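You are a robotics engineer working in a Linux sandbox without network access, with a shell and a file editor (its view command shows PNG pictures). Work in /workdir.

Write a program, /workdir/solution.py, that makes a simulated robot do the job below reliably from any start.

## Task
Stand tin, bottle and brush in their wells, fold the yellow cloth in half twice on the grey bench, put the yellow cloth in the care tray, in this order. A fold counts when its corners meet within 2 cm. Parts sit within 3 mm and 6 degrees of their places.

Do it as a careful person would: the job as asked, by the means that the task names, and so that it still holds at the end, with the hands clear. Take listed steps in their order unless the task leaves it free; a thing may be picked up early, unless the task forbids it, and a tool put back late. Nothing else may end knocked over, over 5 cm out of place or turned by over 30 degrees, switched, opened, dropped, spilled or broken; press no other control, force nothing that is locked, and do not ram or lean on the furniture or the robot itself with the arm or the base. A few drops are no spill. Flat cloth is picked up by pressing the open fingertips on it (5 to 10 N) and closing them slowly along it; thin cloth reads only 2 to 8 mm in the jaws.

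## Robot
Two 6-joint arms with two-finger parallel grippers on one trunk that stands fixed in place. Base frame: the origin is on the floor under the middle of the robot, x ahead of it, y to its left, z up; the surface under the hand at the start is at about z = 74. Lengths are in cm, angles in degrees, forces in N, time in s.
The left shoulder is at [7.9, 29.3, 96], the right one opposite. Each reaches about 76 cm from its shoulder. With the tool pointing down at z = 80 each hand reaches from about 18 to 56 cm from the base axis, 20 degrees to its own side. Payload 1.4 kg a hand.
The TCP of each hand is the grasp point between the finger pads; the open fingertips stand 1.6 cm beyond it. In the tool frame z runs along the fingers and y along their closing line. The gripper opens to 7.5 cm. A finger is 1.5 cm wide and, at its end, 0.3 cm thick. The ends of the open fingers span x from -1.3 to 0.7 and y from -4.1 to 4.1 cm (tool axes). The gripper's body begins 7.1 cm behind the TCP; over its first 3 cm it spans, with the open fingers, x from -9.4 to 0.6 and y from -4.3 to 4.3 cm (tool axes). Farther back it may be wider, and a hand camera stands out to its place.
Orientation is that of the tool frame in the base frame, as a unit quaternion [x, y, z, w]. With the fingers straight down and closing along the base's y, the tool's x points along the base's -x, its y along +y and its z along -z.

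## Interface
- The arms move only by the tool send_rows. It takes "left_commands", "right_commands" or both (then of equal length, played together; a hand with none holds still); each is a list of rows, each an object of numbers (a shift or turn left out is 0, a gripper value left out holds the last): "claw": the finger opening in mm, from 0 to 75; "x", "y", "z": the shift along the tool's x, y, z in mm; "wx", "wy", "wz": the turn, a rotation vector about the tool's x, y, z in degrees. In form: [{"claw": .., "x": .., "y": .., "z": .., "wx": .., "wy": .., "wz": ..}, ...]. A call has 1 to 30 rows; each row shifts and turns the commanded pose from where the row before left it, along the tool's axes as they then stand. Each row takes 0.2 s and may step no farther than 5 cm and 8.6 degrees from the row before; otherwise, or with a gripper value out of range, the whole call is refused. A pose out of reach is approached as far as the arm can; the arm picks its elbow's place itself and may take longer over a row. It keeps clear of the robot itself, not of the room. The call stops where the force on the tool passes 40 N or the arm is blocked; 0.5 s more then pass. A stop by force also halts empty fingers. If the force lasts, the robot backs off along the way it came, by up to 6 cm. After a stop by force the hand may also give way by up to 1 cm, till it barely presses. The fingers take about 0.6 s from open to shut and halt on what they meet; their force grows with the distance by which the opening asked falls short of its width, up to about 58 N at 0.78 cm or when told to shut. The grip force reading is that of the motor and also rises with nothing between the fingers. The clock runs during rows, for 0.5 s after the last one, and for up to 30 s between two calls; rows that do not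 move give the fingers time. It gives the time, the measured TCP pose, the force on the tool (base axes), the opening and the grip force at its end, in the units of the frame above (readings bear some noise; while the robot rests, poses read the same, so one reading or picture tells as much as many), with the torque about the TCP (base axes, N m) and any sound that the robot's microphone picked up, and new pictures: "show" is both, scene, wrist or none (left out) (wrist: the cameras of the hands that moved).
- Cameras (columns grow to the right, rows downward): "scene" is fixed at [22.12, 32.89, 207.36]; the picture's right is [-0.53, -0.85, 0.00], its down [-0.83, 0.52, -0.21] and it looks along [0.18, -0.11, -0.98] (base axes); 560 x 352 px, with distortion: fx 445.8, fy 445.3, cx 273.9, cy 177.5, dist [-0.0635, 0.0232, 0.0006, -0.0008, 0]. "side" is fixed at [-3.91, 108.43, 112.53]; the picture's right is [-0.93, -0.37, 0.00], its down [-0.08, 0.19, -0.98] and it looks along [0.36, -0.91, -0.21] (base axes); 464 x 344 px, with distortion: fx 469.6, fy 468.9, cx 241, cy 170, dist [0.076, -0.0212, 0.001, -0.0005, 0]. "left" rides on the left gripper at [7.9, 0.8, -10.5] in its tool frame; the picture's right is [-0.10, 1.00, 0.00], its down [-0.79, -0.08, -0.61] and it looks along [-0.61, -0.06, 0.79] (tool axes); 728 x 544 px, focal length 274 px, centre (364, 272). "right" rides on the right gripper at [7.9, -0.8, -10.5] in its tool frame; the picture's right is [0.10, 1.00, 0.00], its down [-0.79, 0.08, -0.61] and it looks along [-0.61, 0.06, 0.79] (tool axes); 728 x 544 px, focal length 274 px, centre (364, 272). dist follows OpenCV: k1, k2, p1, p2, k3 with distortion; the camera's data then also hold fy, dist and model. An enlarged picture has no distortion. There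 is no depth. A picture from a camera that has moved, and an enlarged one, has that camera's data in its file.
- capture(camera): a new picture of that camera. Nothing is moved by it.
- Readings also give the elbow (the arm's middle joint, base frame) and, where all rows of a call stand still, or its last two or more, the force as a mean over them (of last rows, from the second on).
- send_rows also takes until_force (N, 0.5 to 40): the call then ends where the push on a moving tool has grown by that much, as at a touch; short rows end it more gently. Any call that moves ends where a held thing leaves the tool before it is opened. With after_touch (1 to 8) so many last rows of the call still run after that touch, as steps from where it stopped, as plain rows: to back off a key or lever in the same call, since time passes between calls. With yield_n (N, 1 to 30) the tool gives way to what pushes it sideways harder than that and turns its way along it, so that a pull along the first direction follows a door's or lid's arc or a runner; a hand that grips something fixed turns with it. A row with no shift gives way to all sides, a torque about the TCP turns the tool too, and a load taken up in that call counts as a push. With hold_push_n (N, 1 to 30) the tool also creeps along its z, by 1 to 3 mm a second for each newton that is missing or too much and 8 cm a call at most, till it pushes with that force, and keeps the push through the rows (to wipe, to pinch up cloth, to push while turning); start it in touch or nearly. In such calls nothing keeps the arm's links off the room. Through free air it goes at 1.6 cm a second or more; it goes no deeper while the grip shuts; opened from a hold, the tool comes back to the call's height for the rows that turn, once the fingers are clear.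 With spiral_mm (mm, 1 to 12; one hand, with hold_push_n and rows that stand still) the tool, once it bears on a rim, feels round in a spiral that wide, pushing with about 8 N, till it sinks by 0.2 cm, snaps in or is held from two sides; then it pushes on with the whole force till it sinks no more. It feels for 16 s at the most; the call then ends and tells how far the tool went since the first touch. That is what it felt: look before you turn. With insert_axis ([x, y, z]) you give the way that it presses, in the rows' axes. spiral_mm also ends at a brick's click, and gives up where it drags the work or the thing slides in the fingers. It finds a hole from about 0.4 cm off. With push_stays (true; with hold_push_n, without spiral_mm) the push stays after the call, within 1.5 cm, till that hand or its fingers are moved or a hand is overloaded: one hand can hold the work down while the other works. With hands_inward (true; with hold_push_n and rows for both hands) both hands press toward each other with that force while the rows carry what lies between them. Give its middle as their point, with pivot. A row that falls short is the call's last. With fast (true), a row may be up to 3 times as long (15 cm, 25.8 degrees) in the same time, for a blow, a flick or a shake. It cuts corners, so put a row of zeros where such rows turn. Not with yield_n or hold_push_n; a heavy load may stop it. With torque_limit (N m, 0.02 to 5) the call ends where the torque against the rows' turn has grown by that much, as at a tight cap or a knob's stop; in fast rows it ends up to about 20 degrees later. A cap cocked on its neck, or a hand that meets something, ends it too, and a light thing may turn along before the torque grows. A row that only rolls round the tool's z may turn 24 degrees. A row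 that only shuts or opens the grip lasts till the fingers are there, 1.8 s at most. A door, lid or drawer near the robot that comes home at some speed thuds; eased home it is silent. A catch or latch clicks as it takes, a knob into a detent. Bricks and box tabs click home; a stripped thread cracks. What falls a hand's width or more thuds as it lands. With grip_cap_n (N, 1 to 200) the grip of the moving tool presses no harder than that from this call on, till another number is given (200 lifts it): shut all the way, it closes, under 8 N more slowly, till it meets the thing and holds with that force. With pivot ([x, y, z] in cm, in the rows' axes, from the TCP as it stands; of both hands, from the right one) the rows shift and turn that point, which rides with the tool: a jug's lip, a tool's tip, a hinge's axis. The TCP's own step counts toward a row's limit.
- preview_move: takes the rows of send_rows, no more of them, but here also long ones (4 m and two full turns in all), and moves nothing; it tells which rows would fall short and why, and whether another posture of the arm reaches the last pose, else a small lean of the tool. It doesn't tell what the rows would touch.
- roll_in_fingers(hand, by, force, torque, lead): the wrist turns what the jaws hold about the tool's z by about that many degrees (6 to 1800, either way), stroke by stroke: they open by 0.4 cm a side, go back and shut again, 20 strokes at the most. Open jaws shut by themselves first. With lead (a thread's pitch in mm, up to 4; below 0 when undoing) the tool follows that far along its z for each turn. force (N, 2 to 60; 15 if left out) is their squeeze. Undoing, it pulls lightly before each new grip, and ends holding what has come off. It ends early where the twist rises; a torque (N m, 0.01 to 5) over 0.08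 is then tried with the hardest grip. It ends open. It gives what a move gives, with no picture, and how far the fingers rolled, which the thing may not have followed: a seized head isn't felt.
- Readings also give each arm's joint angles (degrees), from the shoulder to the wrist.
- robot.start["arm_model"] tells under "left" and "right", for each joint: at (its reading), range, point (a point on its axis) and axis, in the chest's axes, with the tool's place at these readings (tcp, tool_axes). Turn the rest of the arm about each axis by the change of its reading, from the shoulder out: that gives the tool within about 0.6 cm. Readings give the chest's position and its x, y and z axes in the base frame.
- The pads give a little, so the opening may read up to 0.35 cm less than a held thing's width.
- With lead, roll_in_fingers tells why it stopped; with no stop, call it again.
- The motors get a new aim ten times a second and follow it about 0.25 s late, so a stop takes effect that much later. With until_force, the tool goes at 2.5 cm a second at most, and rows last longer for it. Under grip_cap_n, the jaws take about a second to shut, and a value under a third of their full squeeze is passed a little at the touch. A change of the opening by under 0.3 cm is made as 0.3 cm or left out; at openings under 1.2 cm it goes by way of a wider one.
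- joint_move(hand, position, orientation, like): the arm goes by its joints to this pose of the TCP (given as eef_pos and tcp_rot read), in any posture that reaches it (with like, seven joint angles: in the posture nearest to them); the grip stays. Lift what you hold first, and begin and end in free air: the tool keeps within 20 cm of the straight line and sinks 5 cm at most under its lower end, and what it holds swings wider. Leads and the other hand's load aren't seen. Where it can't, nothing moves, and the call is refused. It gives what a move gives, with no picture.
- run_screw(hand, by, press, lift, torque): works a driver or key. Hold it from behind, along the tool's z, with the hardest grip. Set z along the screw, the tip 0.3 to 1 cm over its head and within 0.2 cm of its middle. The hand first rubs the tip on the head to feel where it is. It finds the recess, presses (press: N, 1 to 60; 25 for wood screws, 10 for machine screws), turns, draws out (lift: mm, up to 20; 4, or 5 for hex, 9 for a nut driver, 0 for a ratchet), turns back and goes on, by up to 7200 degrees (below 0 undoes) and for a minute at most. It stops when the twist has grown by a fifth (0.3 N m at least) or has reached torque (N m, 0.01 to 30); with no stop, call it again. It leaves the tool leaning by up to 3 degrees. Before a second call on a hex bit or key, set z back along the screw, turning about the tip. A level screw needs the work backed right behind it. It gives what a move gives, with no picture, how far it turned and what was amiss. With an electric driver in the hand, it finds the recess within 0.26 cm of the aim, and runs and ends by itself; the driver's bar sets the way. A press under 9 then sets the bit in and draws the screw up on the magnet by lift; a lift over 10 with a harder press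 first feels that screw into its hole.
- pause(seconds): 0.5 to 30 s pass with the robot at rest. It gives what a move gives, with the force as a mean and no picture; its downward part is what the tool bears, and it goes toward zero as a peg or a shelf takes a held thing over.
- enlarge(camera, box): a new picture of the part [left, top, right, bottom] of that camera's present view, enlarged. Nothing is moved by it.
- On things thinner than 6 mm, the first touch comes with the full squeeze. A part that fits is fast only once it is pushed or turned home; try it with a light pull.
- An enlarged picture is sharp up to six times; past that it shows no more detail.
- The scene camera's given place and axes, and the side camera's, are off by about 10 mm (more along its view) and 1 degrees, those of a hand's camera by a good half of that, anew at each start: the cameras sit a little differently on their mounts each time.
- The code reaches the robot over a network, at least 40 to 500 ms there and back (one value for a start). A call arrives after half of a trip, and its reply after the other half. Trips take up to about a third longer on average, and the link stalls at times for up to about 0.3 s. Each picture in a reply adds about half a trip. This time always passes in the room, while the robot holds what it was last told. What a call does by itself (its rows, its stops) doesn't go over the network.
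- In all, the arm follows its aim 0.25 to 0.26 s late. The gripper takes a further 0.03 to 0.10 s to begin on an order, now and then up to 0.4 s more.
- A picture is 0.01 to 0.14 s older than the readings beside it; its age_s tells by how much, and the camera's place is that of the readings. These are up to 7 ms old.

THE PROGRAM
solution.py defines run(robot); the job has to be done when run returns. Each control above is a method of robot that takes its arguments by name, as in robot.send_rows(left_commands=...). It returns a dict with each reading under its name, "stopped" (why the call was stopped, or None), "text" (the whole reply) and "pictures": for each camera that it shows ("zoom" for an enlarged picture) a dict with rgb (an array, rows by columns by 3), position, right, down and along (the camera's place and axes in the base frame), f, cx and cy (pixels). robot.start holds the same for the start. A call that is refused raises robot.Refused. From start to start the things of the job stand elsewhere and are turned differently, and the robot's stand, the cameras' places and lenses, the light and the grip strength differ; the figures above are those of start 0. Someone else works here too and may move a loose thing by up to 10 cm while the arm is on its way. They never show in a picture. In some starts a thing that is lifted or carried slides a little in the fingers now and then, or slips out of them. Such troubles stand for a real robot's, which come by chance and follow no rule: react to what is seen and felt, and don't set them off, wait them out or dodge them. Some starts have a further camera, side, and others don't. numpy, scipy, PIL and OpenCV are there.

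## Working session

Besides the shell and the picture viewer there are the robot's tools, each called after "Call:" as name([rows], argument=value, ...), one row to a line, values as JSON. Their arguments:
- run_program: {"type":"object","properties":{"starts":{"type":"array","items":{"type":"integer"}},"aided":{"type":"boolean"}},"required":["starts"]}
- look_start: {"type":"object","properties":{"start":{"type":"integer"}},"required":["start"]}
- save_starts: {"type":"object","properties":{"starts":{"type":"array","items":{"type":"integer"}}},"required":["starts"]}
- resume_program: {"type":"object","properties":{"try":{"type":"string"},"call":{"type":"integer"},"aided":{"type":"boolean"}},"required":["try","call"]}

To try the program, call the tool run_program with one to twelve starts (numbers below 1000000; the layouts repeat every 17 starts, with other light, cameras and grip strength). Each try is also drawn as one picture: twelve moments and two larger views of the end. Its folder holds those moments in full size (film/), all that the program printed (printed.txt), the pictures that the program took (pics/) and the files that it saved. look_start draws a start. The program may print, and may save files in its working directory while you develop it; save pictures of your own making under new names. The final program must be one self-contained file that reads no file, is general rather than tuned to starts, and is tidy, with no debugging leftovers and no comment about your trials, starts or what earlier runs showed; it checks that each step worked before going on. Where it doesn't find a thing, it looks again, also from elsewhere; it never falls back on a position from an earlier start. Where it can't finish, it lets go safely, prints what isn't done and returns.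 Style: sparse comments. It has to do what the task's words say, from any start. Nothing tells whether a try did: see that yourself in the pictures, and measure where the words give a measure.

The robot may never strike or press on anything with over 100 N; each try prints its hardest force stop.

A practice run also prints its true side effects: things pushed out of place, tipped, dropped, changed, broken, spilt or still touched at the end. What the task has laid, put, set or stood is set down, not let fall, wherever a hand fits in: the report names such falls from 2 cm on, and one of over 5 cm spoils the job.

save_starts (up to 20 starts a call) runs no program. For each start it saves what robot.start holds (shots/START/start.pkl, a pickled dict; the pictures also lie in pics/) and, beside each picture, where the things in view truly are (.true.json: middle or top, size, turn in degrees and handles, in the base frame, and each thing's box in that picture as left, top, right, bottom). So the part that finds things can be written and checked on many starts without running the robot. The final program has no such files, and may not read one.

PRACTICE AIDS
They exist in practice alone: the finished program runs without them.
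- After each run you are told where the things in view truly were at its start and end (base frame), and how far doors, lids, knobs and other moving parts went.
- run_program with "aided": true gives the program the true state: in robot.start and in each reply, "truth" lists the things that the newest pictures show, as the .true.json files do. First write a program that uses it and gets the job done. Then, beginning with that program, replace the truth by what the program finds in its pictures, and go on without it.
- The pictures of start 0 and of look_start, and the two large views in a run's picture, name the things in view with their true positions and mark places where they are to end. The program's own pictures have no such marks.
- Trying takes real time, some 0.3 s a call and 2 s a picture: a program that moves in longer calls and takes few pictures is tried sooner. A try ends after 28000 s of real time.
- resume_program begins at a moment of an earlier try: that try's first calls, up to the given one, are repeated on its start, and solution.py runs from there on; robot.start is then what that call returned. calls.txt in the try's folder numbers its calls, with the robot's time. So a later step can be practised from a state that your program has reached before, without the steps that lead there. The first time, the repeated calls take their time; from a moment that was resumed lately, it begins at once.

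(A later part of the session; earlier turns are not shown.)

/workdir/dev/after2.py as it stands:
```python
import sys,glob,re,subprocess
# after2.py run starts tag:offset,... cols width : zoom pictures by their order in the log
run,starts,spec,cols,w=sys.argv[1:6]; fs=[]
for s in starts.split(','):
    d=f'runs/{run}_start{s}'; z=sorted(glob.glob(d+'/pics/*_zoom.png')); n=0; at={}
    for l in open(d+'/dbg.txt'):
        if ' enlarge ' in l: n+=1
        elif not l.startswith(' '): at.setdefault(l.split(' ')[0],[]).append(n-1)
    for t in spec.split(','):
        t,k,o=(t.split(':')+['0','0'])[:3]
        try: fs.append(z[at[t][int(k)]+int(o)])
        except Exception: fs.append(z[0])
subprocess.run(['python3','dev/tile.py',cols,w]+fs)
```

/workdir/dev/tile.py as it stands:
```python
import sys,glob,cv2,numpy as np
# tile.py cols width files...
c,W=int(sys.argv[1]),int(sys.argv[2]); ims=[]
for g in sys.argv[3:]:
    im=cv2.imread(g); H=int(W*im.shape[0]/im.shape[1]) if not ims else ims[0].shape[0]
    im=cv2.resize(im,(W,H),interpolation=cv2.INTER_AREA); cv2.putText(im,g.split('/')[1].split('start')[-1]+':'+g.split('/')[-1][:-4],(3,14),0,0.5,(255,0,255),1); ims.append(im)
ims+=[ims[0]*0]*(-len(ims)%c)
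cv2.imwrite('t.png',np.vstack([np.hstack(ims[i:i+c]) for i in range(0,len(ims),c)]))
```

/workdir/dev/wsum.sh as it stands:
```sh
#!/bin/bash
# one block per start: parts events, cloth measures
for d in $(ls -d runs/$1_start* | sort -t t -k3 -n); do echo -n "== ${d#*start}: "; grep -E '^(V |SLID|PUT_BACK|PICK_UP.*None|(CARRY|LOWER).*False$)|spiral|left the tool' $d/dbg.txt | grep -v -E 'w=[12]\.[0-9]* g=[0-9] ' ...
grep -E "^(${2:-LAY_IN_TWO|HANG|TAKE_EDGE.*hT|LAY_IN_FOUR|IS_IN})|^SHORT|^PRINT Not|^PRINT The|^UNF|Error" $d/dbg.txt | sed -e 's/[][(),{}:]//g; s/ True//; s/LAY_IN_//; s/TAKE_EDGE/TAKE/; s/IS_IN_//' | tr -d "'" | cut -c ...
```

```bash
cd /workdir; dev/wsum.sh 049 'LAY_IN_TWO|HANG|TAKE_EDGE|LIFTED|LAY_IN_FOUR|IS_IN' | grep -v '^PRINT Not.*could not be folded once'; grep -h TURNED runs/049_start{1,3,5,7}/dbg.txt; python3 dev/after2.py 049 3,7,9 LAY_IN_TWO,TAKE_EDGE,LAY_IN_FOUR:0:-1,TAKE_EDGE:1,END 5 360
```

```text
== 0: V TURN=90 CARRY=edge EDGE_INSET=5|
PRINT Not done fold the cloth once fold the cloth a second time put the cloth in the tray the cloth was not found lying open.
== 1: V TURN=-90 CARRY=edge EDGE_INSET=5|
== 2: V TURN=180 CARRY=edge EDGE_INSET=5|
== 3: V TURN=90 CARRY=crease EDGE_INSET=5|SLIP#176|
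TWO 0.9 -0.3 0.4 -0.0 -0.1 0.2
TAKE 0.28 from tip -1.5 -2.2 0.9 -1.0 -2.6 0.8
HANG free -0.5 -0.7 0.1 held 0.0 0.1 1.1 dragged -0.5 -0.2 -0.1
FOUR hT 0.9 -0.1 0.8 hB 0.5 0.7 0.4 fT 0.1 -0.6 0.0 max 1.4 dir -92
TAKE 0.28 hT 1.9 -0.0 0.9 hB 0.5 0.5 0.6 fT 0.2 -0.6 -0.1 max 2.1
TRAY hT 2.1 0.3 0.5 hB 0.1 0.5 0.8 fT -0.1 -0.6 -0.1 max 2.5 at -7.9 13.2 1.2
== 4: V TURN=-90 CARRY=edge EDGE_INSET=7|
== 5: V TURN=90 CARRY=edge EDGE_INSET=7|
== 6: V TURN=-90 CARRY=edge EDGE_INSET=7|
== 7: V TURN=90 CARRY=crease EDGE_INSET=7|
TWO 1.0 -0.5 0.7 0.6 -0.1 0.3
TAKE 0.31 from tip -1.6 -3.0 1.3 0.2 -3.2 -0.2
HANG free 0.5 -0.8 0.7 held 0.1 -0.6 2.5 dragged -0.8 -0.9 0.2
FOUR hT 1.0 -0.3 0.7 hB 0.8 0.1 0.8 fT 0.9 -1.1 0.1 max 1.4 dir -89
TAKE 0.58 hT 1.2 -0.2 0.7 hB 0.8 0.3 0.9 fT 1.3 -1.1 0.0 max 1.7
TRAY hT 1.0 -0.3 0.7 hB 0.5 0.1 0.8 fT 0.9 -1.3 0.1 max 1.6 at -7.0 13.3 1.2
== 8: V TURN=-90 CARRY=edge EDGE_INSET=5|
== 9: V TURN=180 CARRY=edge EDGE_INSET=5|SLIP#315|
SHORT "left hand out of reach approached as far as the arm can row 1 row 1 the arm would meet the robots body; short by 1.1 cm and 1.0 degrees"
SHORT "left hand out of reach approached as far as the arm can row 1 row 1 the arm would meet the robots body; short by 1.7 cm and 0.0 degrees"
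SHORT "left hand out of reach approached as far as the arm can row 1 row 1 the arm would meet the robots body; short by 4.8 cm and 0.0 degrees"
SHORT "left hand out of reach approached as far as the arm can row 1 row 1 the arm would meet the robots body; short by 5.0 cm and 0.0 degrees"
SHORT "left hand out of reach approached as far as the arm can row 1 row 1 the arm would meet the robots body; short by 4.8 cm and 0.0 degrees"
SHORT "left hand out of reach approached as far as the arm can row 1 row 1 the arm would meet the robots body; short by 0.3 cm and 0.0 degrees"
SHORT "left hand out of reach approached as far as the arm can row 1 row 1 the arm would meet the robots body; short by 1.2 cm and 2.0 degrees"
SHORT "left hand out of reach approached as far as the arm can row 1 row 1 the arm would meet the robots body; short by 0.9 cm and 2.0 degrees"
SHORT "left hand out of reach approached as far as the arm can row 1 row 1 the arm would meet the robots body; short by 1.0 cm and 1.0 degrees"
SHORT "left hand out of reach approached as far as the arm can row 1 row 1 the arm would meet the robots body; short by 1.9 cm and 0.0 degrees"
SHORT "left hand out of reach approached as far as the arm can row 1 row 1 the arm would meet the robots body; short by 4.8 cm and 0.0 degrees"
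SHORT "left hand out of reach approached as far as the arm can row 1 row 1 the arm would meet the robots body; short by 5.1 cm and 0.0 degrees"
SHORT "left hand out of reach approached as far as the arm can row 1 row 1 the arm would meet the robots body; short by 4.9 cm and 0.0 degrees"
SHORT "left hand out of reach approached as far as the arm can row 1 row 1 the arm would meet the robots body; short by 0.3 cm and 0.0 degrees"
SHORT "left hand out of reach approached as far as the arm can row 1 row 1 the arm would meet the robots body; short by 0.8 cm and 2.0 degrees"
SHORT "left hand out of reach approached as far as the arm can row 1 row 1 the arm would meet the robots body; short by 1.0 cm and 1.0 degrees"
SHORT "left hand out of reach approached as far as the arm can row 1 row 1 the arm would meet the robots body; short by 1.7 cm and 0.0 degrees"
SHORT "left hand out of reach approached as far as the arm can row 1 row 1 the arm would meet the robots body; short by 5.0 cm and 0.0 degrees"
SHORT "left hand out of reach approached as far as the arm can row 1 row 1 the arm would meet the robots body; short by 4.9 cm and 0.0 degrees"
SHORT "left hand out of reach approached as far as the arm can row 1 row 1 the arm would meet the robots body; short by 5.0 cm and 0.0 degrees"
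SHORT "left hand out of reach approached as far as the arm can row 1 row 1 the arm would meet the robots body; short by 3.5 cm and 9.0 degrees"
SHORT "left hand out of reach approached as far as the arm can row 1 row 1 the arm would meet the robots body; short by 3.8 cm and 8.0 degrees"
SHORT "left hand out of reach approached as far as the arm can row 1 row 1 the arm would meet the robots body; short by 2.1 cm and 4.0 degrees"
SHORT "left hand out of reach approached as far as the arm can row 1 row 1 the arm would meet the robots body; short by 3.8 cm and 8.0 degrees"
SHORT "left hand out of reach approached as far as the arm can row 1 row 1 the arm would meet the robots body; short by 3.6 cm and 8.0 degrees"
SHORT "left hand out of reach approached as far as the arm can row 1 row 1 the arm would meet the robots body; short by 4.8 cm and 6.0 degrees"
TWO 0.8 -29.5 0.3 -0.2 -29.7 0.0
TAKE 0.29 from tip 25.6 -2.9 -2.2 -1.5 -3.4 1.2
HANG free -6.2 -6.0 -27.0 held 0.0 -1.7 -27.9 dragged -6.9 20.2 -7.5
FOUR hT -0.5 1.7 -0.2 hB 0.4 -1.7 1.0 fT -0.9 -0.6 -0.2 max 3.7 dir -93
TAKE 0.65 hT -1.5 0.7 -2.3 hB -0.1 0.5 0.6 fT -0.3 -2.0 -1.1 max 3.2
LIFTED max 20.6
TRAY hT 10.7 2.0 0.7 hB 0.2 0.1 0.2 fT -1.5 2.2 0.0 max 12.2 at 3.4 14.5 0.9
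== 10: V TURN=90 CARRY=edge EDGE_INSET=5|
SHORT "right hand out of reach approached as far as the arm can row 1 row 1 the arm cant take that pose from this posture; short by 0.5 cm and 0.0 degrees"
SHORT "right hand out of reach approached as far as the arm can row 1 row 1 the arm cant take that pose from this posture; short by 4.0 cm and 4.0 degrees"
SHORT "right hand out of reach approached as far as the arm can row 1 row 1 the arm cant take that pose from this posture; short by 4.9 cm and 3.0 degrees"
SHORT "right hand out of reach approached as far as the arm can row 1 row 1 the arm cant take that pose from this posture; short by 1.2 cm and 3.0 degrees"
SHORT left hand out of reach approached as far as the arm can row 1 row 1 the arm would meet the other arm; short by 0.6 cm and 0.0 degrees "right hand out of reach approached as far as the 
SHORT "left hand out of reach approached as far as the arm can row 2 row 2 the arm would meet the robots body; short by 0.4 cm and 0.0 degrees"
SHORT "left hand out of reach approached as far as the arm can row 1 row 1 the arm would meet the robots body; short by 1.4 cm and 1.0 degrees"
SHORT "left hand out of reach approached as far as the arm can row 1 row 1 the arm would meet the robots body; short by 1.3 cm and 1.0 degrees"
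PRINT Not done fold the cloth once fold the cloth a second time put the cloth in the tray the cloth was not found lying open.
== 11: V TURN=-90 CARRY=crease EDGE_INSET=5|
TURNED [-38.6] [26.9, 29.8, 30.1, 30.3] [-1.0, 1.6]
TURNED [-55.0] [29.1, 21.5, 29.5, 30.3] [-2.3, 4.0]
TURNED [40.9] [30.0, 29.2, 28.0, 30.3] [-1.1, -1.5]
TURNED [65.1] [30.0, 21.6, 30.2, 30.2] [-2.9, -2.3]
TURNED [40.5] [30.1, 30.1, 22.5, 30.3] [-0.5, -2.8]
TURNED [69.6] [30.0, 23.8, 23.4, 30.3] [-1.8, -2.5]
TURNED [47.9] [29.9, 29.7, 26.7, 30.3] [-0.4, -1.2]
TURNED [68.5] [30.2, 21.8, 30.1, 30.3] [-2.7, -2.0]
```

View /workdir/t.png

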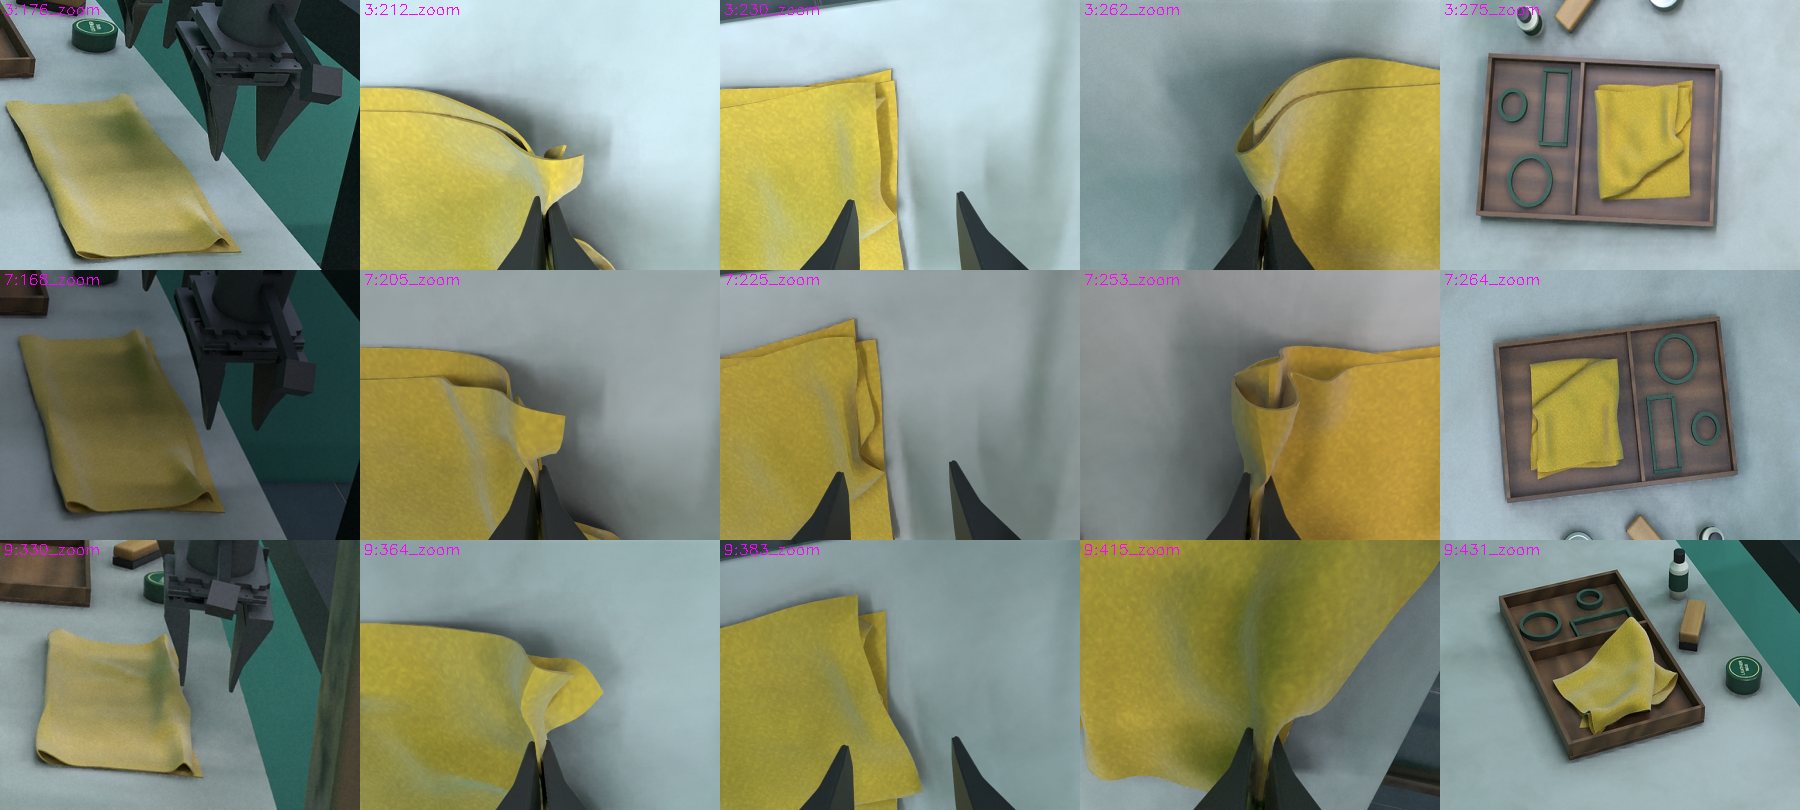

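```bash
cd /workdir && wc -l src/*.py && cat src/i_folding.py
```

```text
  103 src/a_geometry.py
  161 src/b_pictures.py
   73 src/c_tray.py
  205 src/d_arm.py
  207 src/e_rig.py
  120 src/f_parts.py
  265 src/g_handling.py
   87 src/h_cloth.py
  403 src/i_folding.py
   56 src/j_job.py
 1680 total
# ---------------------------------------------------------------- handling the cloth

AHEAD, LEFT = np.eye(3)[:2]
CLOTH_HELD = 0.09


class Press:
    """Hands that bear on the bench with a steady force."""

    def __init__(self, rig, poses, force):
        self.rig, self.poses, self.force = rig, dict(poses), force
        rig.move({arm: [shifted(pose, 1.3 * UP)] for arm, pose in poses.items()})
        rig.settle(list(poses), 0.15, 0.5, 3)
        rig.move({arm: [shifted(pose, 0.2 * UP)] for arm, pose in poses.items()}, step=0.5, rest=2)
        self.aims = {arm: arm.aim for arm in poses}
        for _ in range(7):
            if all(abs(force - arm.force[2]) < 1.3 for arm in poses):
                break
            self.adjust(0.0)
            rig.play({arm: [aim] * 3 for arm, aim in self.aims.items()})

    def adjust(self, gain):
        """Corrects the force, and takes out a share of what the fingertips trail behind."""
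        for arm, pose in self.poses.items():
            down = np.clip((self.force - arm.force[2]) / 14, -0.3, 0.35)
            # A leaning hand would skid forward as it is pressed down.
            back = -1.6 * down * (arm.force[2] > 2.0) * pose[:3, 2]
            aside = (back + gain * (tip_of(pose) - tip_of(arm.pose))) * [1, 1, 0]
            self.aims[arm] = shifted(self.aims[arm], aside - down * UP)

    def glide(self, shifts, shares, openings=None):
        aims = {arm: [shifted(self.aims[arm], share * shift) for share in shares] for arm, shift in shifts.items()}
        for arm, shift in shifts.items():
            self.aims[arm], self.poses[arm] = aims[arm][-1], shifted(self.poses[arm], shares[-1] * shift)
        self.rig.play(aims, None if openings is None else dict.fromkeys(aims, openings))

    def anchor(self):
        self.poses = {arm: tip_pose(tip_of(arm.pose), pose[:3, :3]) for arm, pose in self.poses.items()}

    def shut(self, inward):
        """Closes the fingers slowly: the inner ones stay, and the outer ones sweep in."""
        self.anchor()
        openings = np.arange(max(arm.opening for arm in inward) - 0.35, 1.25, -0.35)
        for first in range(0, len(openings), 5):
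            part = list(openings[first:first + 5])
            self.adjust(0.7)
            self.glide({arm: 0.175 * (way - abs(self.poses[arm][2, 1]) * UP) for arm, way in inward.items()},
                       range(1, len(part) + 1), openings=part)
        self.adjust(0.7)
        self.rig.play({arm: [aim] * 4 for arm, aim in self.aims.items()}, dict.fromkeys(inward, [0]), grip_cap_n=200)

    def rise(self, height):
        self.anchor()
        for arm, pose in self.poses.items():
            arm.goal = arm.as_read(pose)
        self.rig.move({arm: [shifted(pose, height * UP)] for arm, pose in self.poses.items()}, step=0.8)


def hover(rig, poses, height, opening):
    """Brings empty hands above these poses."""
    for arm, pose in poses.items():
        change = change_of(arm.pose[:3, 3], pose @ inverse(arm.pose))
        if norm(change[3:5]) > 12 or norm(change[:3]) > 50:
            if tip_of(arm.pose)[2] < BENCH + 7:
                rig.move({arm: [raised(arm, arm.pose, 9)]})
            rig.jump(arm, raised(arm, pose, max(height, 14)))
    rig.move({arm: [raised(arm, pose, height)] for arm, pose in poses.items()}, opening=opening)


def look_at(rig, arm, points, yaw=0.0, lowest=14):
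    """Looks down on these points from as close by as shows them all."""
    middle, ahead = on_bench(np.mean(points, 0)), np.r_[heading(yaw), 0]
    inward = unit(on_bench(arm.foot) - middle)
    for height, lean, short, back in itertools.product(range(lowest, 30, 3), range(0, 31, 10), (0, 4, 8, 12), range(0, 21, 2)):
        pose = tip_pose(middle + height * UP - back * ahead + short * inward, pointing(yaw, lean))
        right, down, along = apply(inverse(pose @ arm.camera_on_tool), points).T
        if (np.abs(right) < 1.25 * along).all() and (np.abs(down + 0.35 * along) < 0.6 * along).all() and arm.reaches(pose):
            hover(rig, {arm: pose}, height, 0)
            return rig.look(arm)
    raise Unfinished("the %s hand cannot look at the cloth" % arm.name)


def see_sheet(rig, arm, middle, length, width, within=3.0, ahead=0.0):
    """Finds the cloth near a place from above, as a sheet of about this size."""
    for spare in (3, 5, 9):
        corners = np.mgrid[-1:2:2, -1:2:2, 0:1].reshape(3, -1).T * [width / 2 + spare, length / 2 + spare, 0]
        for outline in cloth_patches(look_at(rig, arm, apply(flat(*middle[:2], ahead), corners), ahead), 0.4)[:1]:
            sheet = Sheet(outline, ahead)
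            if sheet.measures(length, width, within):
                return sheet
            middle = sheet.middle
    raise Unfinished("the cloth was not seen lying as it should")


def find_edge(rig, guess, outward, doubt, yaw):
    """A point on the bench's edge near a guess, seen by the left hand from afar and then from close by."""
    along = np.cross(UP, outward)
    for turned, height in ((0, 14), (15, 20), (-15, 17)):
        edge = bench_edge(look_at(rig, rig.left, [guess - doubt * outward, guess + doubt * outward], yaw + turned, height),
                          guess - 14 * along, guess + 14 * along, doubt)
        if edge:
            point = edge[0]
            close = bench_edge(look_at(rig, rig.left, [np.maximum(point, (26, 0, 0))], yaw, 5), point - 10 * along, point + 10 * along, 3.5)
            return (close or edge)[0]
    raise Unfinished("the bench's edge was not found")


def find_cloth(rig):
    """The open cloth, from the scene camera or else from the left hand."""
    for arm in rig.arms:
        park(rig, arm)
    for attempt in range(3):
        if attempt < 2:
            view = rig.overview(on_bench([48, 22]), 42 + 15 * attempt)
        else:
            view = look_at(rig, rig.left, [on_bench([20, 22]), on_bench([70, 22])])
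        for sheet in map(Sheet, cloth_patches(view)):
            if sheet.length > 20 and sheet.measures(sheet.width, sheet.length, 4):
                return sheet
    raise Unfinished("the cloth was not found lying open")


def slide_cloth(rig, sheet, place):
    """Slides the open cloth by its near corners until the middle of its near edge is at this place."""
    starts, ends, poses = {}, {}, {}
    for arm, corner in zip(rig.arms, sheet.corners):
        starts[arm] = corner + 2.5 * (sheet.far + arm.side * sheet.right)
        ends[arm] = place + 2.5 * AHEAD + arm.side * (norm(sheet.corners[0] - sheet.corners[1]) / 2 - 2.3) * LEFT
        farther = max(starts[arm], ends[arm], key=lambda point: norm(point - arm.foot))
        rotation = carried(arm, pointing(arm.toward(starts[arm]), 10), farther)[:3, :3]
        poses[arm] = carried(arm, rotation, starts[arm])
    hover(rig, poses, 3, 0)
    press = Press(rig, poses, 4)
    count = int(max(norm(ends[arm] - starts[arm]) for arm in rig.arms) / 4) + 1
    for step in range(count + 1):
        press.adjust(0.5)
        press.glide({arm: (ends[arm] - starts[arm]) / count * (step < count) for arm in rig.arms}, (0.25, 0.5, 0.75, 1, 1))
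    press.rise(6)


def turn_cloth(rig, sheet, middle, angle):
    """Turns the open cloth under two fingertips, and slides it to this middle."""
    def point(arm, share):
        spoke = np.r_[heading(180 - arm.side * 50 + (share - 0.5) * angle), 0]
        return sheet.middle + share * (middle - sheet.middle) + (12.5 + 0.5 * share) * spoke

    poses = {}
    for arm in rig.arms:
        farther = max(point(arm, 0), point(arm, 1), key=lambda place: norm(place - arm.foot))
        poses[arm] = carried(arm, carried(arm, pointing(arm.toward(farther), 10), farther)[:3, :3], point(arm, 0))
    hover(rig, poses, 3, 0)
    press = Press(rig, poses, 4)
    for first, last in itertools.pairwise([0, 0.25, 0.5, 0.75, 1, 1]):
        press.adjust(0.5)
        press.glide({arm: point(arm, last) - point(arm, first) for arm in rig.arms}, (0.25, 0.5, 0.75, 1, 1))
    press.rise(6)


def scoop_pose(arm, edge, inward, yaw, depth, thickness, leans):
    """One fingertip on the bench just outside an edge of the cloth, and the other this deep on the cloth."""
    middle = on_bench(edge, thickness / 2) + (depth - 0.7) / 2 * inward
    tilt = turn(np.degrees(thickness / (depth + 0.7)) * np.cross(inward, UP))
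    for margin, lean in itertools.product((1.0, 0.4), leans):
        pose = tip_pose(middle, tilt @ pointing(yaw, lean))
        if all(arm.reaches(shifted(pose, ahead * inward + height * UP), margin) for ahead in (0, 2) for height in (-0.5, 4)):
            return pose
    raise Unfinished("the cloth is out of the %s arm's reach" % arm.name)


def let_cloth_go(rig, inward, opening=4.0):
    """Opens the outer fingers, which lays the held edge out flat, and lifts the hands."""
    openings = [1.3] + list(np.arange(1.8, opening + 0.1, 0.5))
    widths = openings + openings[-1:] * 3
    rig.play({arm: [shifted(arm.aim, -width / 2 * way) for width in widths] for arm, way in inward.items()},
             dict.fromkeys(inward, openings))
    paths = {}
    for arm, way in inward.items():
        pose = shifted(arm.as_true(arm.goal, arm.errors), -opening / 2 * way)
        arm.goal, paths[arm] = arm.as_read(pose), [raised(arm, shifted(pose, -1.5 * way), 8)]
    rig.move(paths, step=1.0)


# ---------------------------------------------------------------- the first fold

CORNER_INSET, CORNER_DEPTH, HEM, ASIDE, STRETCH = 2.3, 3.7, {"left": 3.6, "right": 3.4}, 0.0, 0.3
EXTRA, LOW = 0.0, 3.0


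def take_corners(rig, corners):
    """Pinches up the cloth's near corners with hands that face each other. Returns their poses, or None."""
    def scoops():
        across = unit(corners[rig.left] - corners[rig.right])
        inward = np.cross(across, UP)
        return inward, {arm: scoop_pose(arm, corner - arm.side * CORNER_INSET * across, inward, bearing(-arm.side * across),
                                        CORNER_DEPTH, 0.12, (10, 15, 20, 25, 30, 35, 5, 0)) for arm, corner in corners.items()}

    inward, poses = scoops()
    hover(rig, poses, 5, CORNER_DEPTH + 0.7)
    for arm in rig.arms:
        outward = unit(arm.side * np.cross(UP, inward) - inward)
        corners[arm] = cloth_corner(rig.look(arm), corners[arm], outward, 5)
        if corners[arm] is None:
            return None
    inward, poses = scoops()
    press = Press(rig, poses, 7)
    press.shut(dict.fromkeys(rig.arms, inward))
    press.rise(4)
    if min(arm.opening for arm in rig.arms) > CLOTH_HELD:
        return press.poses
    rig.move({arm: [shifted(pose, 1.2 * UP)] for arm, pose in press.poses.items()})
    let_cloth_go(rig, dict.fromkeys(rig.arms, inward))
    return None


def lay_in_two(rig, poses, place, size):
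    """Lets the cloth hang, lays its lower half from this place on, and brings the held half back over it."""
    line = tip_of(poses[rig.left]) - tip_of(poses[rig.right])
    span, drop = norm(line[:2]), size - 3.0
    rotations = {arm: turn([0, 0, 90 - bearing(line)]) @ pose[:3, :3] for arm, pose in poses.items()}

    def follow(points, way, path, **options):
        rig.move({arm: [carried(arm, rotations[arm], points[arm] + out * way + height * UP) for out, height in path]
                  for arm in rig.arms}, **options)

    points = {arm: place + arm.side * span / 2 * LEFT for arm in rig.arms}
    rig.move({arm: [raised(arm, shifted(pose, 5 * AHEAD), 15)] for arm, pose in poses.items()}, step=1.5, rest=0)
    follow(points, AHEAD, [(6, 26), (0, drop + 2.5)], step=1.5, rest=6)
    follow(points, AHEAD, [(2, drop - 0.2), (6.5, drop - 3), (17.5 + EXTRA, drop - 13.5 - EXTRA)], step=1.2, rest=0)
    corners = {arm: place + arm.side * size / 2 * LEFT for arm in rig.arms}
    way, seen = AHEAD, set()
    for stop, radius in (((10 + EXTRA, 10.5 - EXTRA / 2), 7), ((5, 6.8), 3)):
        follow(points, way, [stop], step=1.0)
        for arm in rig.arms:
            corner = cloth_corner(rig.look(arm), corners[arm], unit(arm.side * LEFT - AHEAD), radius if arm in seen else 7)
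            if corner is not None:
                corners[arm] = corner
                seen.add(arm)
        across, middle = unit(corners[rig.left] - corners[rig.right]), sum(corners.values()) / 2
        way = np.cross(across, UP)
        points = {arm: middle + (arm.side * (span + STRETCH) / 2 + ASIDE) * across + HEM[arm.name] * way for arm in rig.arms}
    if len(seen) < 2 or min(arm.opening for arm in rig.arms) < CLOTH_HELD:
        follow(points, AHEAD, [(15, 11), (drop - 5, 4), (drop - 2.5, 1.8)], step=1.2)
        let_cloth_go(rig, dict.fromkeys(rig.arms, -AHEAD))
        return None
    follow(points, way, [(2.5, max(4.3, LOW + 1.7)), (0.5, LOW + 0.6), (0, LOW)], step=1.0)
    rig.settle(rig.arms, 0.15, 1.0, 2)
    let_cloth_go(rig, dict.fromkeys(rig.arms, way))
    return middle + size / 4 * way


def fold_once(rig, place):
    """Folds the open cloth so that its edges meet at this place. Returns the strip."""
    for attempt in range(4):
        sheet = find_cloth(rig)
        for slack in (1, 1.3):
            if norm(sheet.corners[:2].mean(0) - place) > 3 * slack or abs(bearing(sheet.far)) > 5 * slack:
                slide_cloth(rig, sheet, place)
                sheet = find_cloth(rig)
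        size = (sheet.length + sheet.width) / 2
        poses = take_corners(rig, dict(zip(rig.arms, sheet.corners)))
        middle = None if poses is None else lay_in_two(rig, poses, place, size)
        if middle is not None:
            park(rig, rig.right)
            return see_sheet(rig, rig.left, middle, size, size / 2)
    raise Unfinished("the cloth could not be folded once")


# ---------------------------------------------------------------- the second fold

END_INSET, END_DEPTH, END_HEM, END_ASIDE, DRAG_HEIGHT = 4.5, 4.2, 2.8, -0.6, 7.0


def take_edge(rig, arm, corner, along, inward, inset, depth, thickness, force, facing=1):
    """Pinches up all layers of an edge, this far along it from a corner. Returns whether they are held."""
    def scoop():
        return scoop_pose(arm, corner + inset * along, inward, bearing(facing * along), depth, thickness, range(0, 41, 5))

    hover(rig, {arm: scoop()}, 4, depth + 0.7)
    rig.settle([arm], 0.2, 0.7, 2)
    view = rig.look(arm)
    seen = cloth_corner(view, corner, -unit(inward + along), 3, 0.3)
    corner = corner if seen is None else seen
    point = corner + inset * along
    side = fit_side(cloth_outline(view, 0.3), point - 4 * along, point + 4 * along, 2)
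    if side:
        corner = corner + crossing(side, (point, inward)) - point
    elif seen is None:
        return False
    press = Press(rig, {arm: scoop()}, force)
    press.shut({arm: inward})
    press.rise(3)
    if arm.opening < CLOTH_HELD:
        let_cloth_go(rig, {arm: inward})
        return False
    return True


def carry_end(rig, point, way, path, **options):
    """Takes the strip's held end through places that lie so far along a way from a point, and so high."""
    rotation = pointing(bearing(way) + 90)
    rig.move({rig.left: [carried(rig.left, rotation, point + out * way + height * UP) for out, height in path]}, **options)
    if rig.left.opening < CLOTH_HELD:
        raise Unfinished("the cloth slipped out of the left hand")


def turn_strip_over(rig, strip, edge, corner):
    """Hangs the strip beside the bench and draws it back over the edge, until its free end is at this corner."""
    way, drop = -LEFT, strip.length - END_DEPTH + 0.5
    end = corner + END_INSET * AHEAD + (END_HEM + drop - 4) * way
    # The strip trails askew behind a hand that holds it off its middle.
    brink = crossing((end, way - (strip.width / 2 - END_INSET) / 44 * AHEAD), (edge, AHEAD))
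    carry_end(rig, brink, way, [(-3, drop - 6), (-4, drop + 3), (-10, drop + 3), (-10, 12)], step=2.0, rest=2)
    carry_end(rig, brink, way, [(0, 8), (12, DRAG_HEIGHT), (26, DRAG_HEIGHT)], step=1.5, rest=0)
    carry_end(rig, end, way, [(0, DRAG_HEIGHT)], step=1.5, rest=2)


def find_free_end(rig, corner):
    """Brings the held end back toward the free end. Returns that end's near corner and the way from it, or None."""
    way = -LEFT
    for stop, radius in (((15, 11.5), 10), ((8, 9.5), 5), ((4, 6.3), 3)):
        along = np.cross(UP, way)
        carry_end(rig, corner + END_INSET * along + END_HEM * way, way, [stop], step=1.2)
        view = rig.look(rig.left)
        seen = cloth_corner(view, corner, -unit(way + along), radius, 0.3)
        if seen is not None:
            corner = seen
            side = fit_side(cloth_outline(view, 0.3), corner + 0.5 * along, corner + 14 * along, 2.5)
            way = np.cross(side[1], UP) if side and radius > 3 else way
    return None if seen is None else (corner, way)


def lay_in_four(rig, strip, edge, place):
    """Lays the held end of the strip on its free end, near this place. Returns the stack's middle and the way to its crease."""
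    arm = rig.left
    for attempt in range(3):
        carry_end(rig, on_bench(tip_of(arm.pose)), -LEFT, [(0, 7)], step=1.2, rest=0)
        turn_strip_over(rig, strip, edge, place)
        free_end = find_free_end(rig, place)
        if free_end:
            break
    else:
        raise Unfinished("the strip's free end would not lie flat")
    corner, way = free_end
    along = np.cross(UP, way)
    carry_end(rig, corner + (END_INSET + END_ASIDE) * along + END_HEM * way, way, [(2.2, 4.5), (0.5, 2.9), (0, 2.1)], step=1.0)
    rig.settle([arm], 0.15, 1.0, 2)
    let_cloth_go(rig, {arm: way}, 4.5)
    return corner + strip.width / 2 * (way + along), way


def fold_again(rig, strip, place):
    """Folds the strip so that the cloth's corners meet near this place. Returns the stack."""
    edge = find_edge(rig, on_bench([strip.middle[0], 52]), LEFT, 14, 0)
    for attempt in range(4):
        if take_edge(rig, rig.left, strip.corners[0], strip.far, strip.right, END_INSET, END_DEPTH, 0.35, 12):
            middle, way = lay_in_four(rig, strip, edge, place)
            return see_sheet(rig, rig.left, middle, strip.width, strip.width, ahead=bearing(way) + 90)
        strip = see_sheet(rig, rig.left, strip.middle, strip.length, strip.width)
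    raise Unfinished("the strip's end could not be picked up")


# ---------------------------------------------------------------- laying the cloth in the tray

CREASE_DEPTH, TOW_HEIGHT = 3.4, 5.0
THICK = 0.2


def lay_in_tray(rig, stack):
    """Tows the stack by its crease over the tray's rim, and lays it down in the bay."""
    arm = rig.right
    park(rig, rig.left)
    for attempt in range(3):
        stack = see_sheet(rig, arm, stack.middle, stack.length, stack.width, ahead=bearing(stack.far))
        if take_edge(rig, arm, stack.corners[1], stack.far, -stack.right, 5.0, CREASE_DEPTH, THICK, 9):
            break
    else:
        raise Unfinished("the folded cloth could not be picked up")
    way = -rig.tray[:3, 1]
    rotation = turn([0, 0, bearing(way) - bearing(stack.right)]) @ arm.pose[:3, :3]
    end = apply(rig.tray, [CLOTH_BAY[0] - 1.8, CLOTH_BAY[1], TRAY_FLOOR]) + (stack.length / 2 - 1.8) * way
    rig.move({arm: [raised(arm, shifted(arm.pose, stack.right), TOW_HEIGHT + 0.5)]}, step=1.2, rest=0)
    path = [(15, TOW_HEIGHT), (4, 5), (1.5, 3.5), (0, 1.8)]
    if TOW_HEIGHT > 14:
        path = [(23, TOW_HEIGHT), (23, 14.5), (17, 12), (10, 8)] + path[1:]
    rig.move({arm: [carried(arm, rotation, end - back * way + height * UP) for back, height in path]}, step=1.2)
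    rig.settle([arm], 0.2, 1.0, 2)
    rig.grip([arm], [1.5, 3, 4, 4])
    rig.move({arm: [raised(arm, shifted(arm.pose, 0.5 * way), 14)]}, step=1.2)


def is_in_tray(rig):
    middle = apply(rig.tray, np.r_[CLOTH_BAY, 0])
    view = look_at(rig, rig.right, apply(flat(*middle[:2]), np.mgrid[-11:12:22, -11:12:22, 0:1].reshape(3, -1).T))
    tray = tray_in(rig, view)
    outline = apply(inverse(rig.tray if tray is None else tray), cloth_outline(view, 1.2))
    return len(outline) > 100 and (np.abs(outline[:, :2] - CLOTH_BAY) < 11).all()


def folding_corner(rig):
    """The near right corner of the free part of the bench, between the robot and the tray."""
    near = find_edge(rig, on_bench([27, 22]), -AHEAD, 12, -70)[0]
    rim = apply(rig.tray, rectangle(TRAY_HALF, 2)[0] @ np.eye(3)[:2])[:, 1].max()
    return on_bench([max(near + 5, 30), max(rim + 4, -3)])
```

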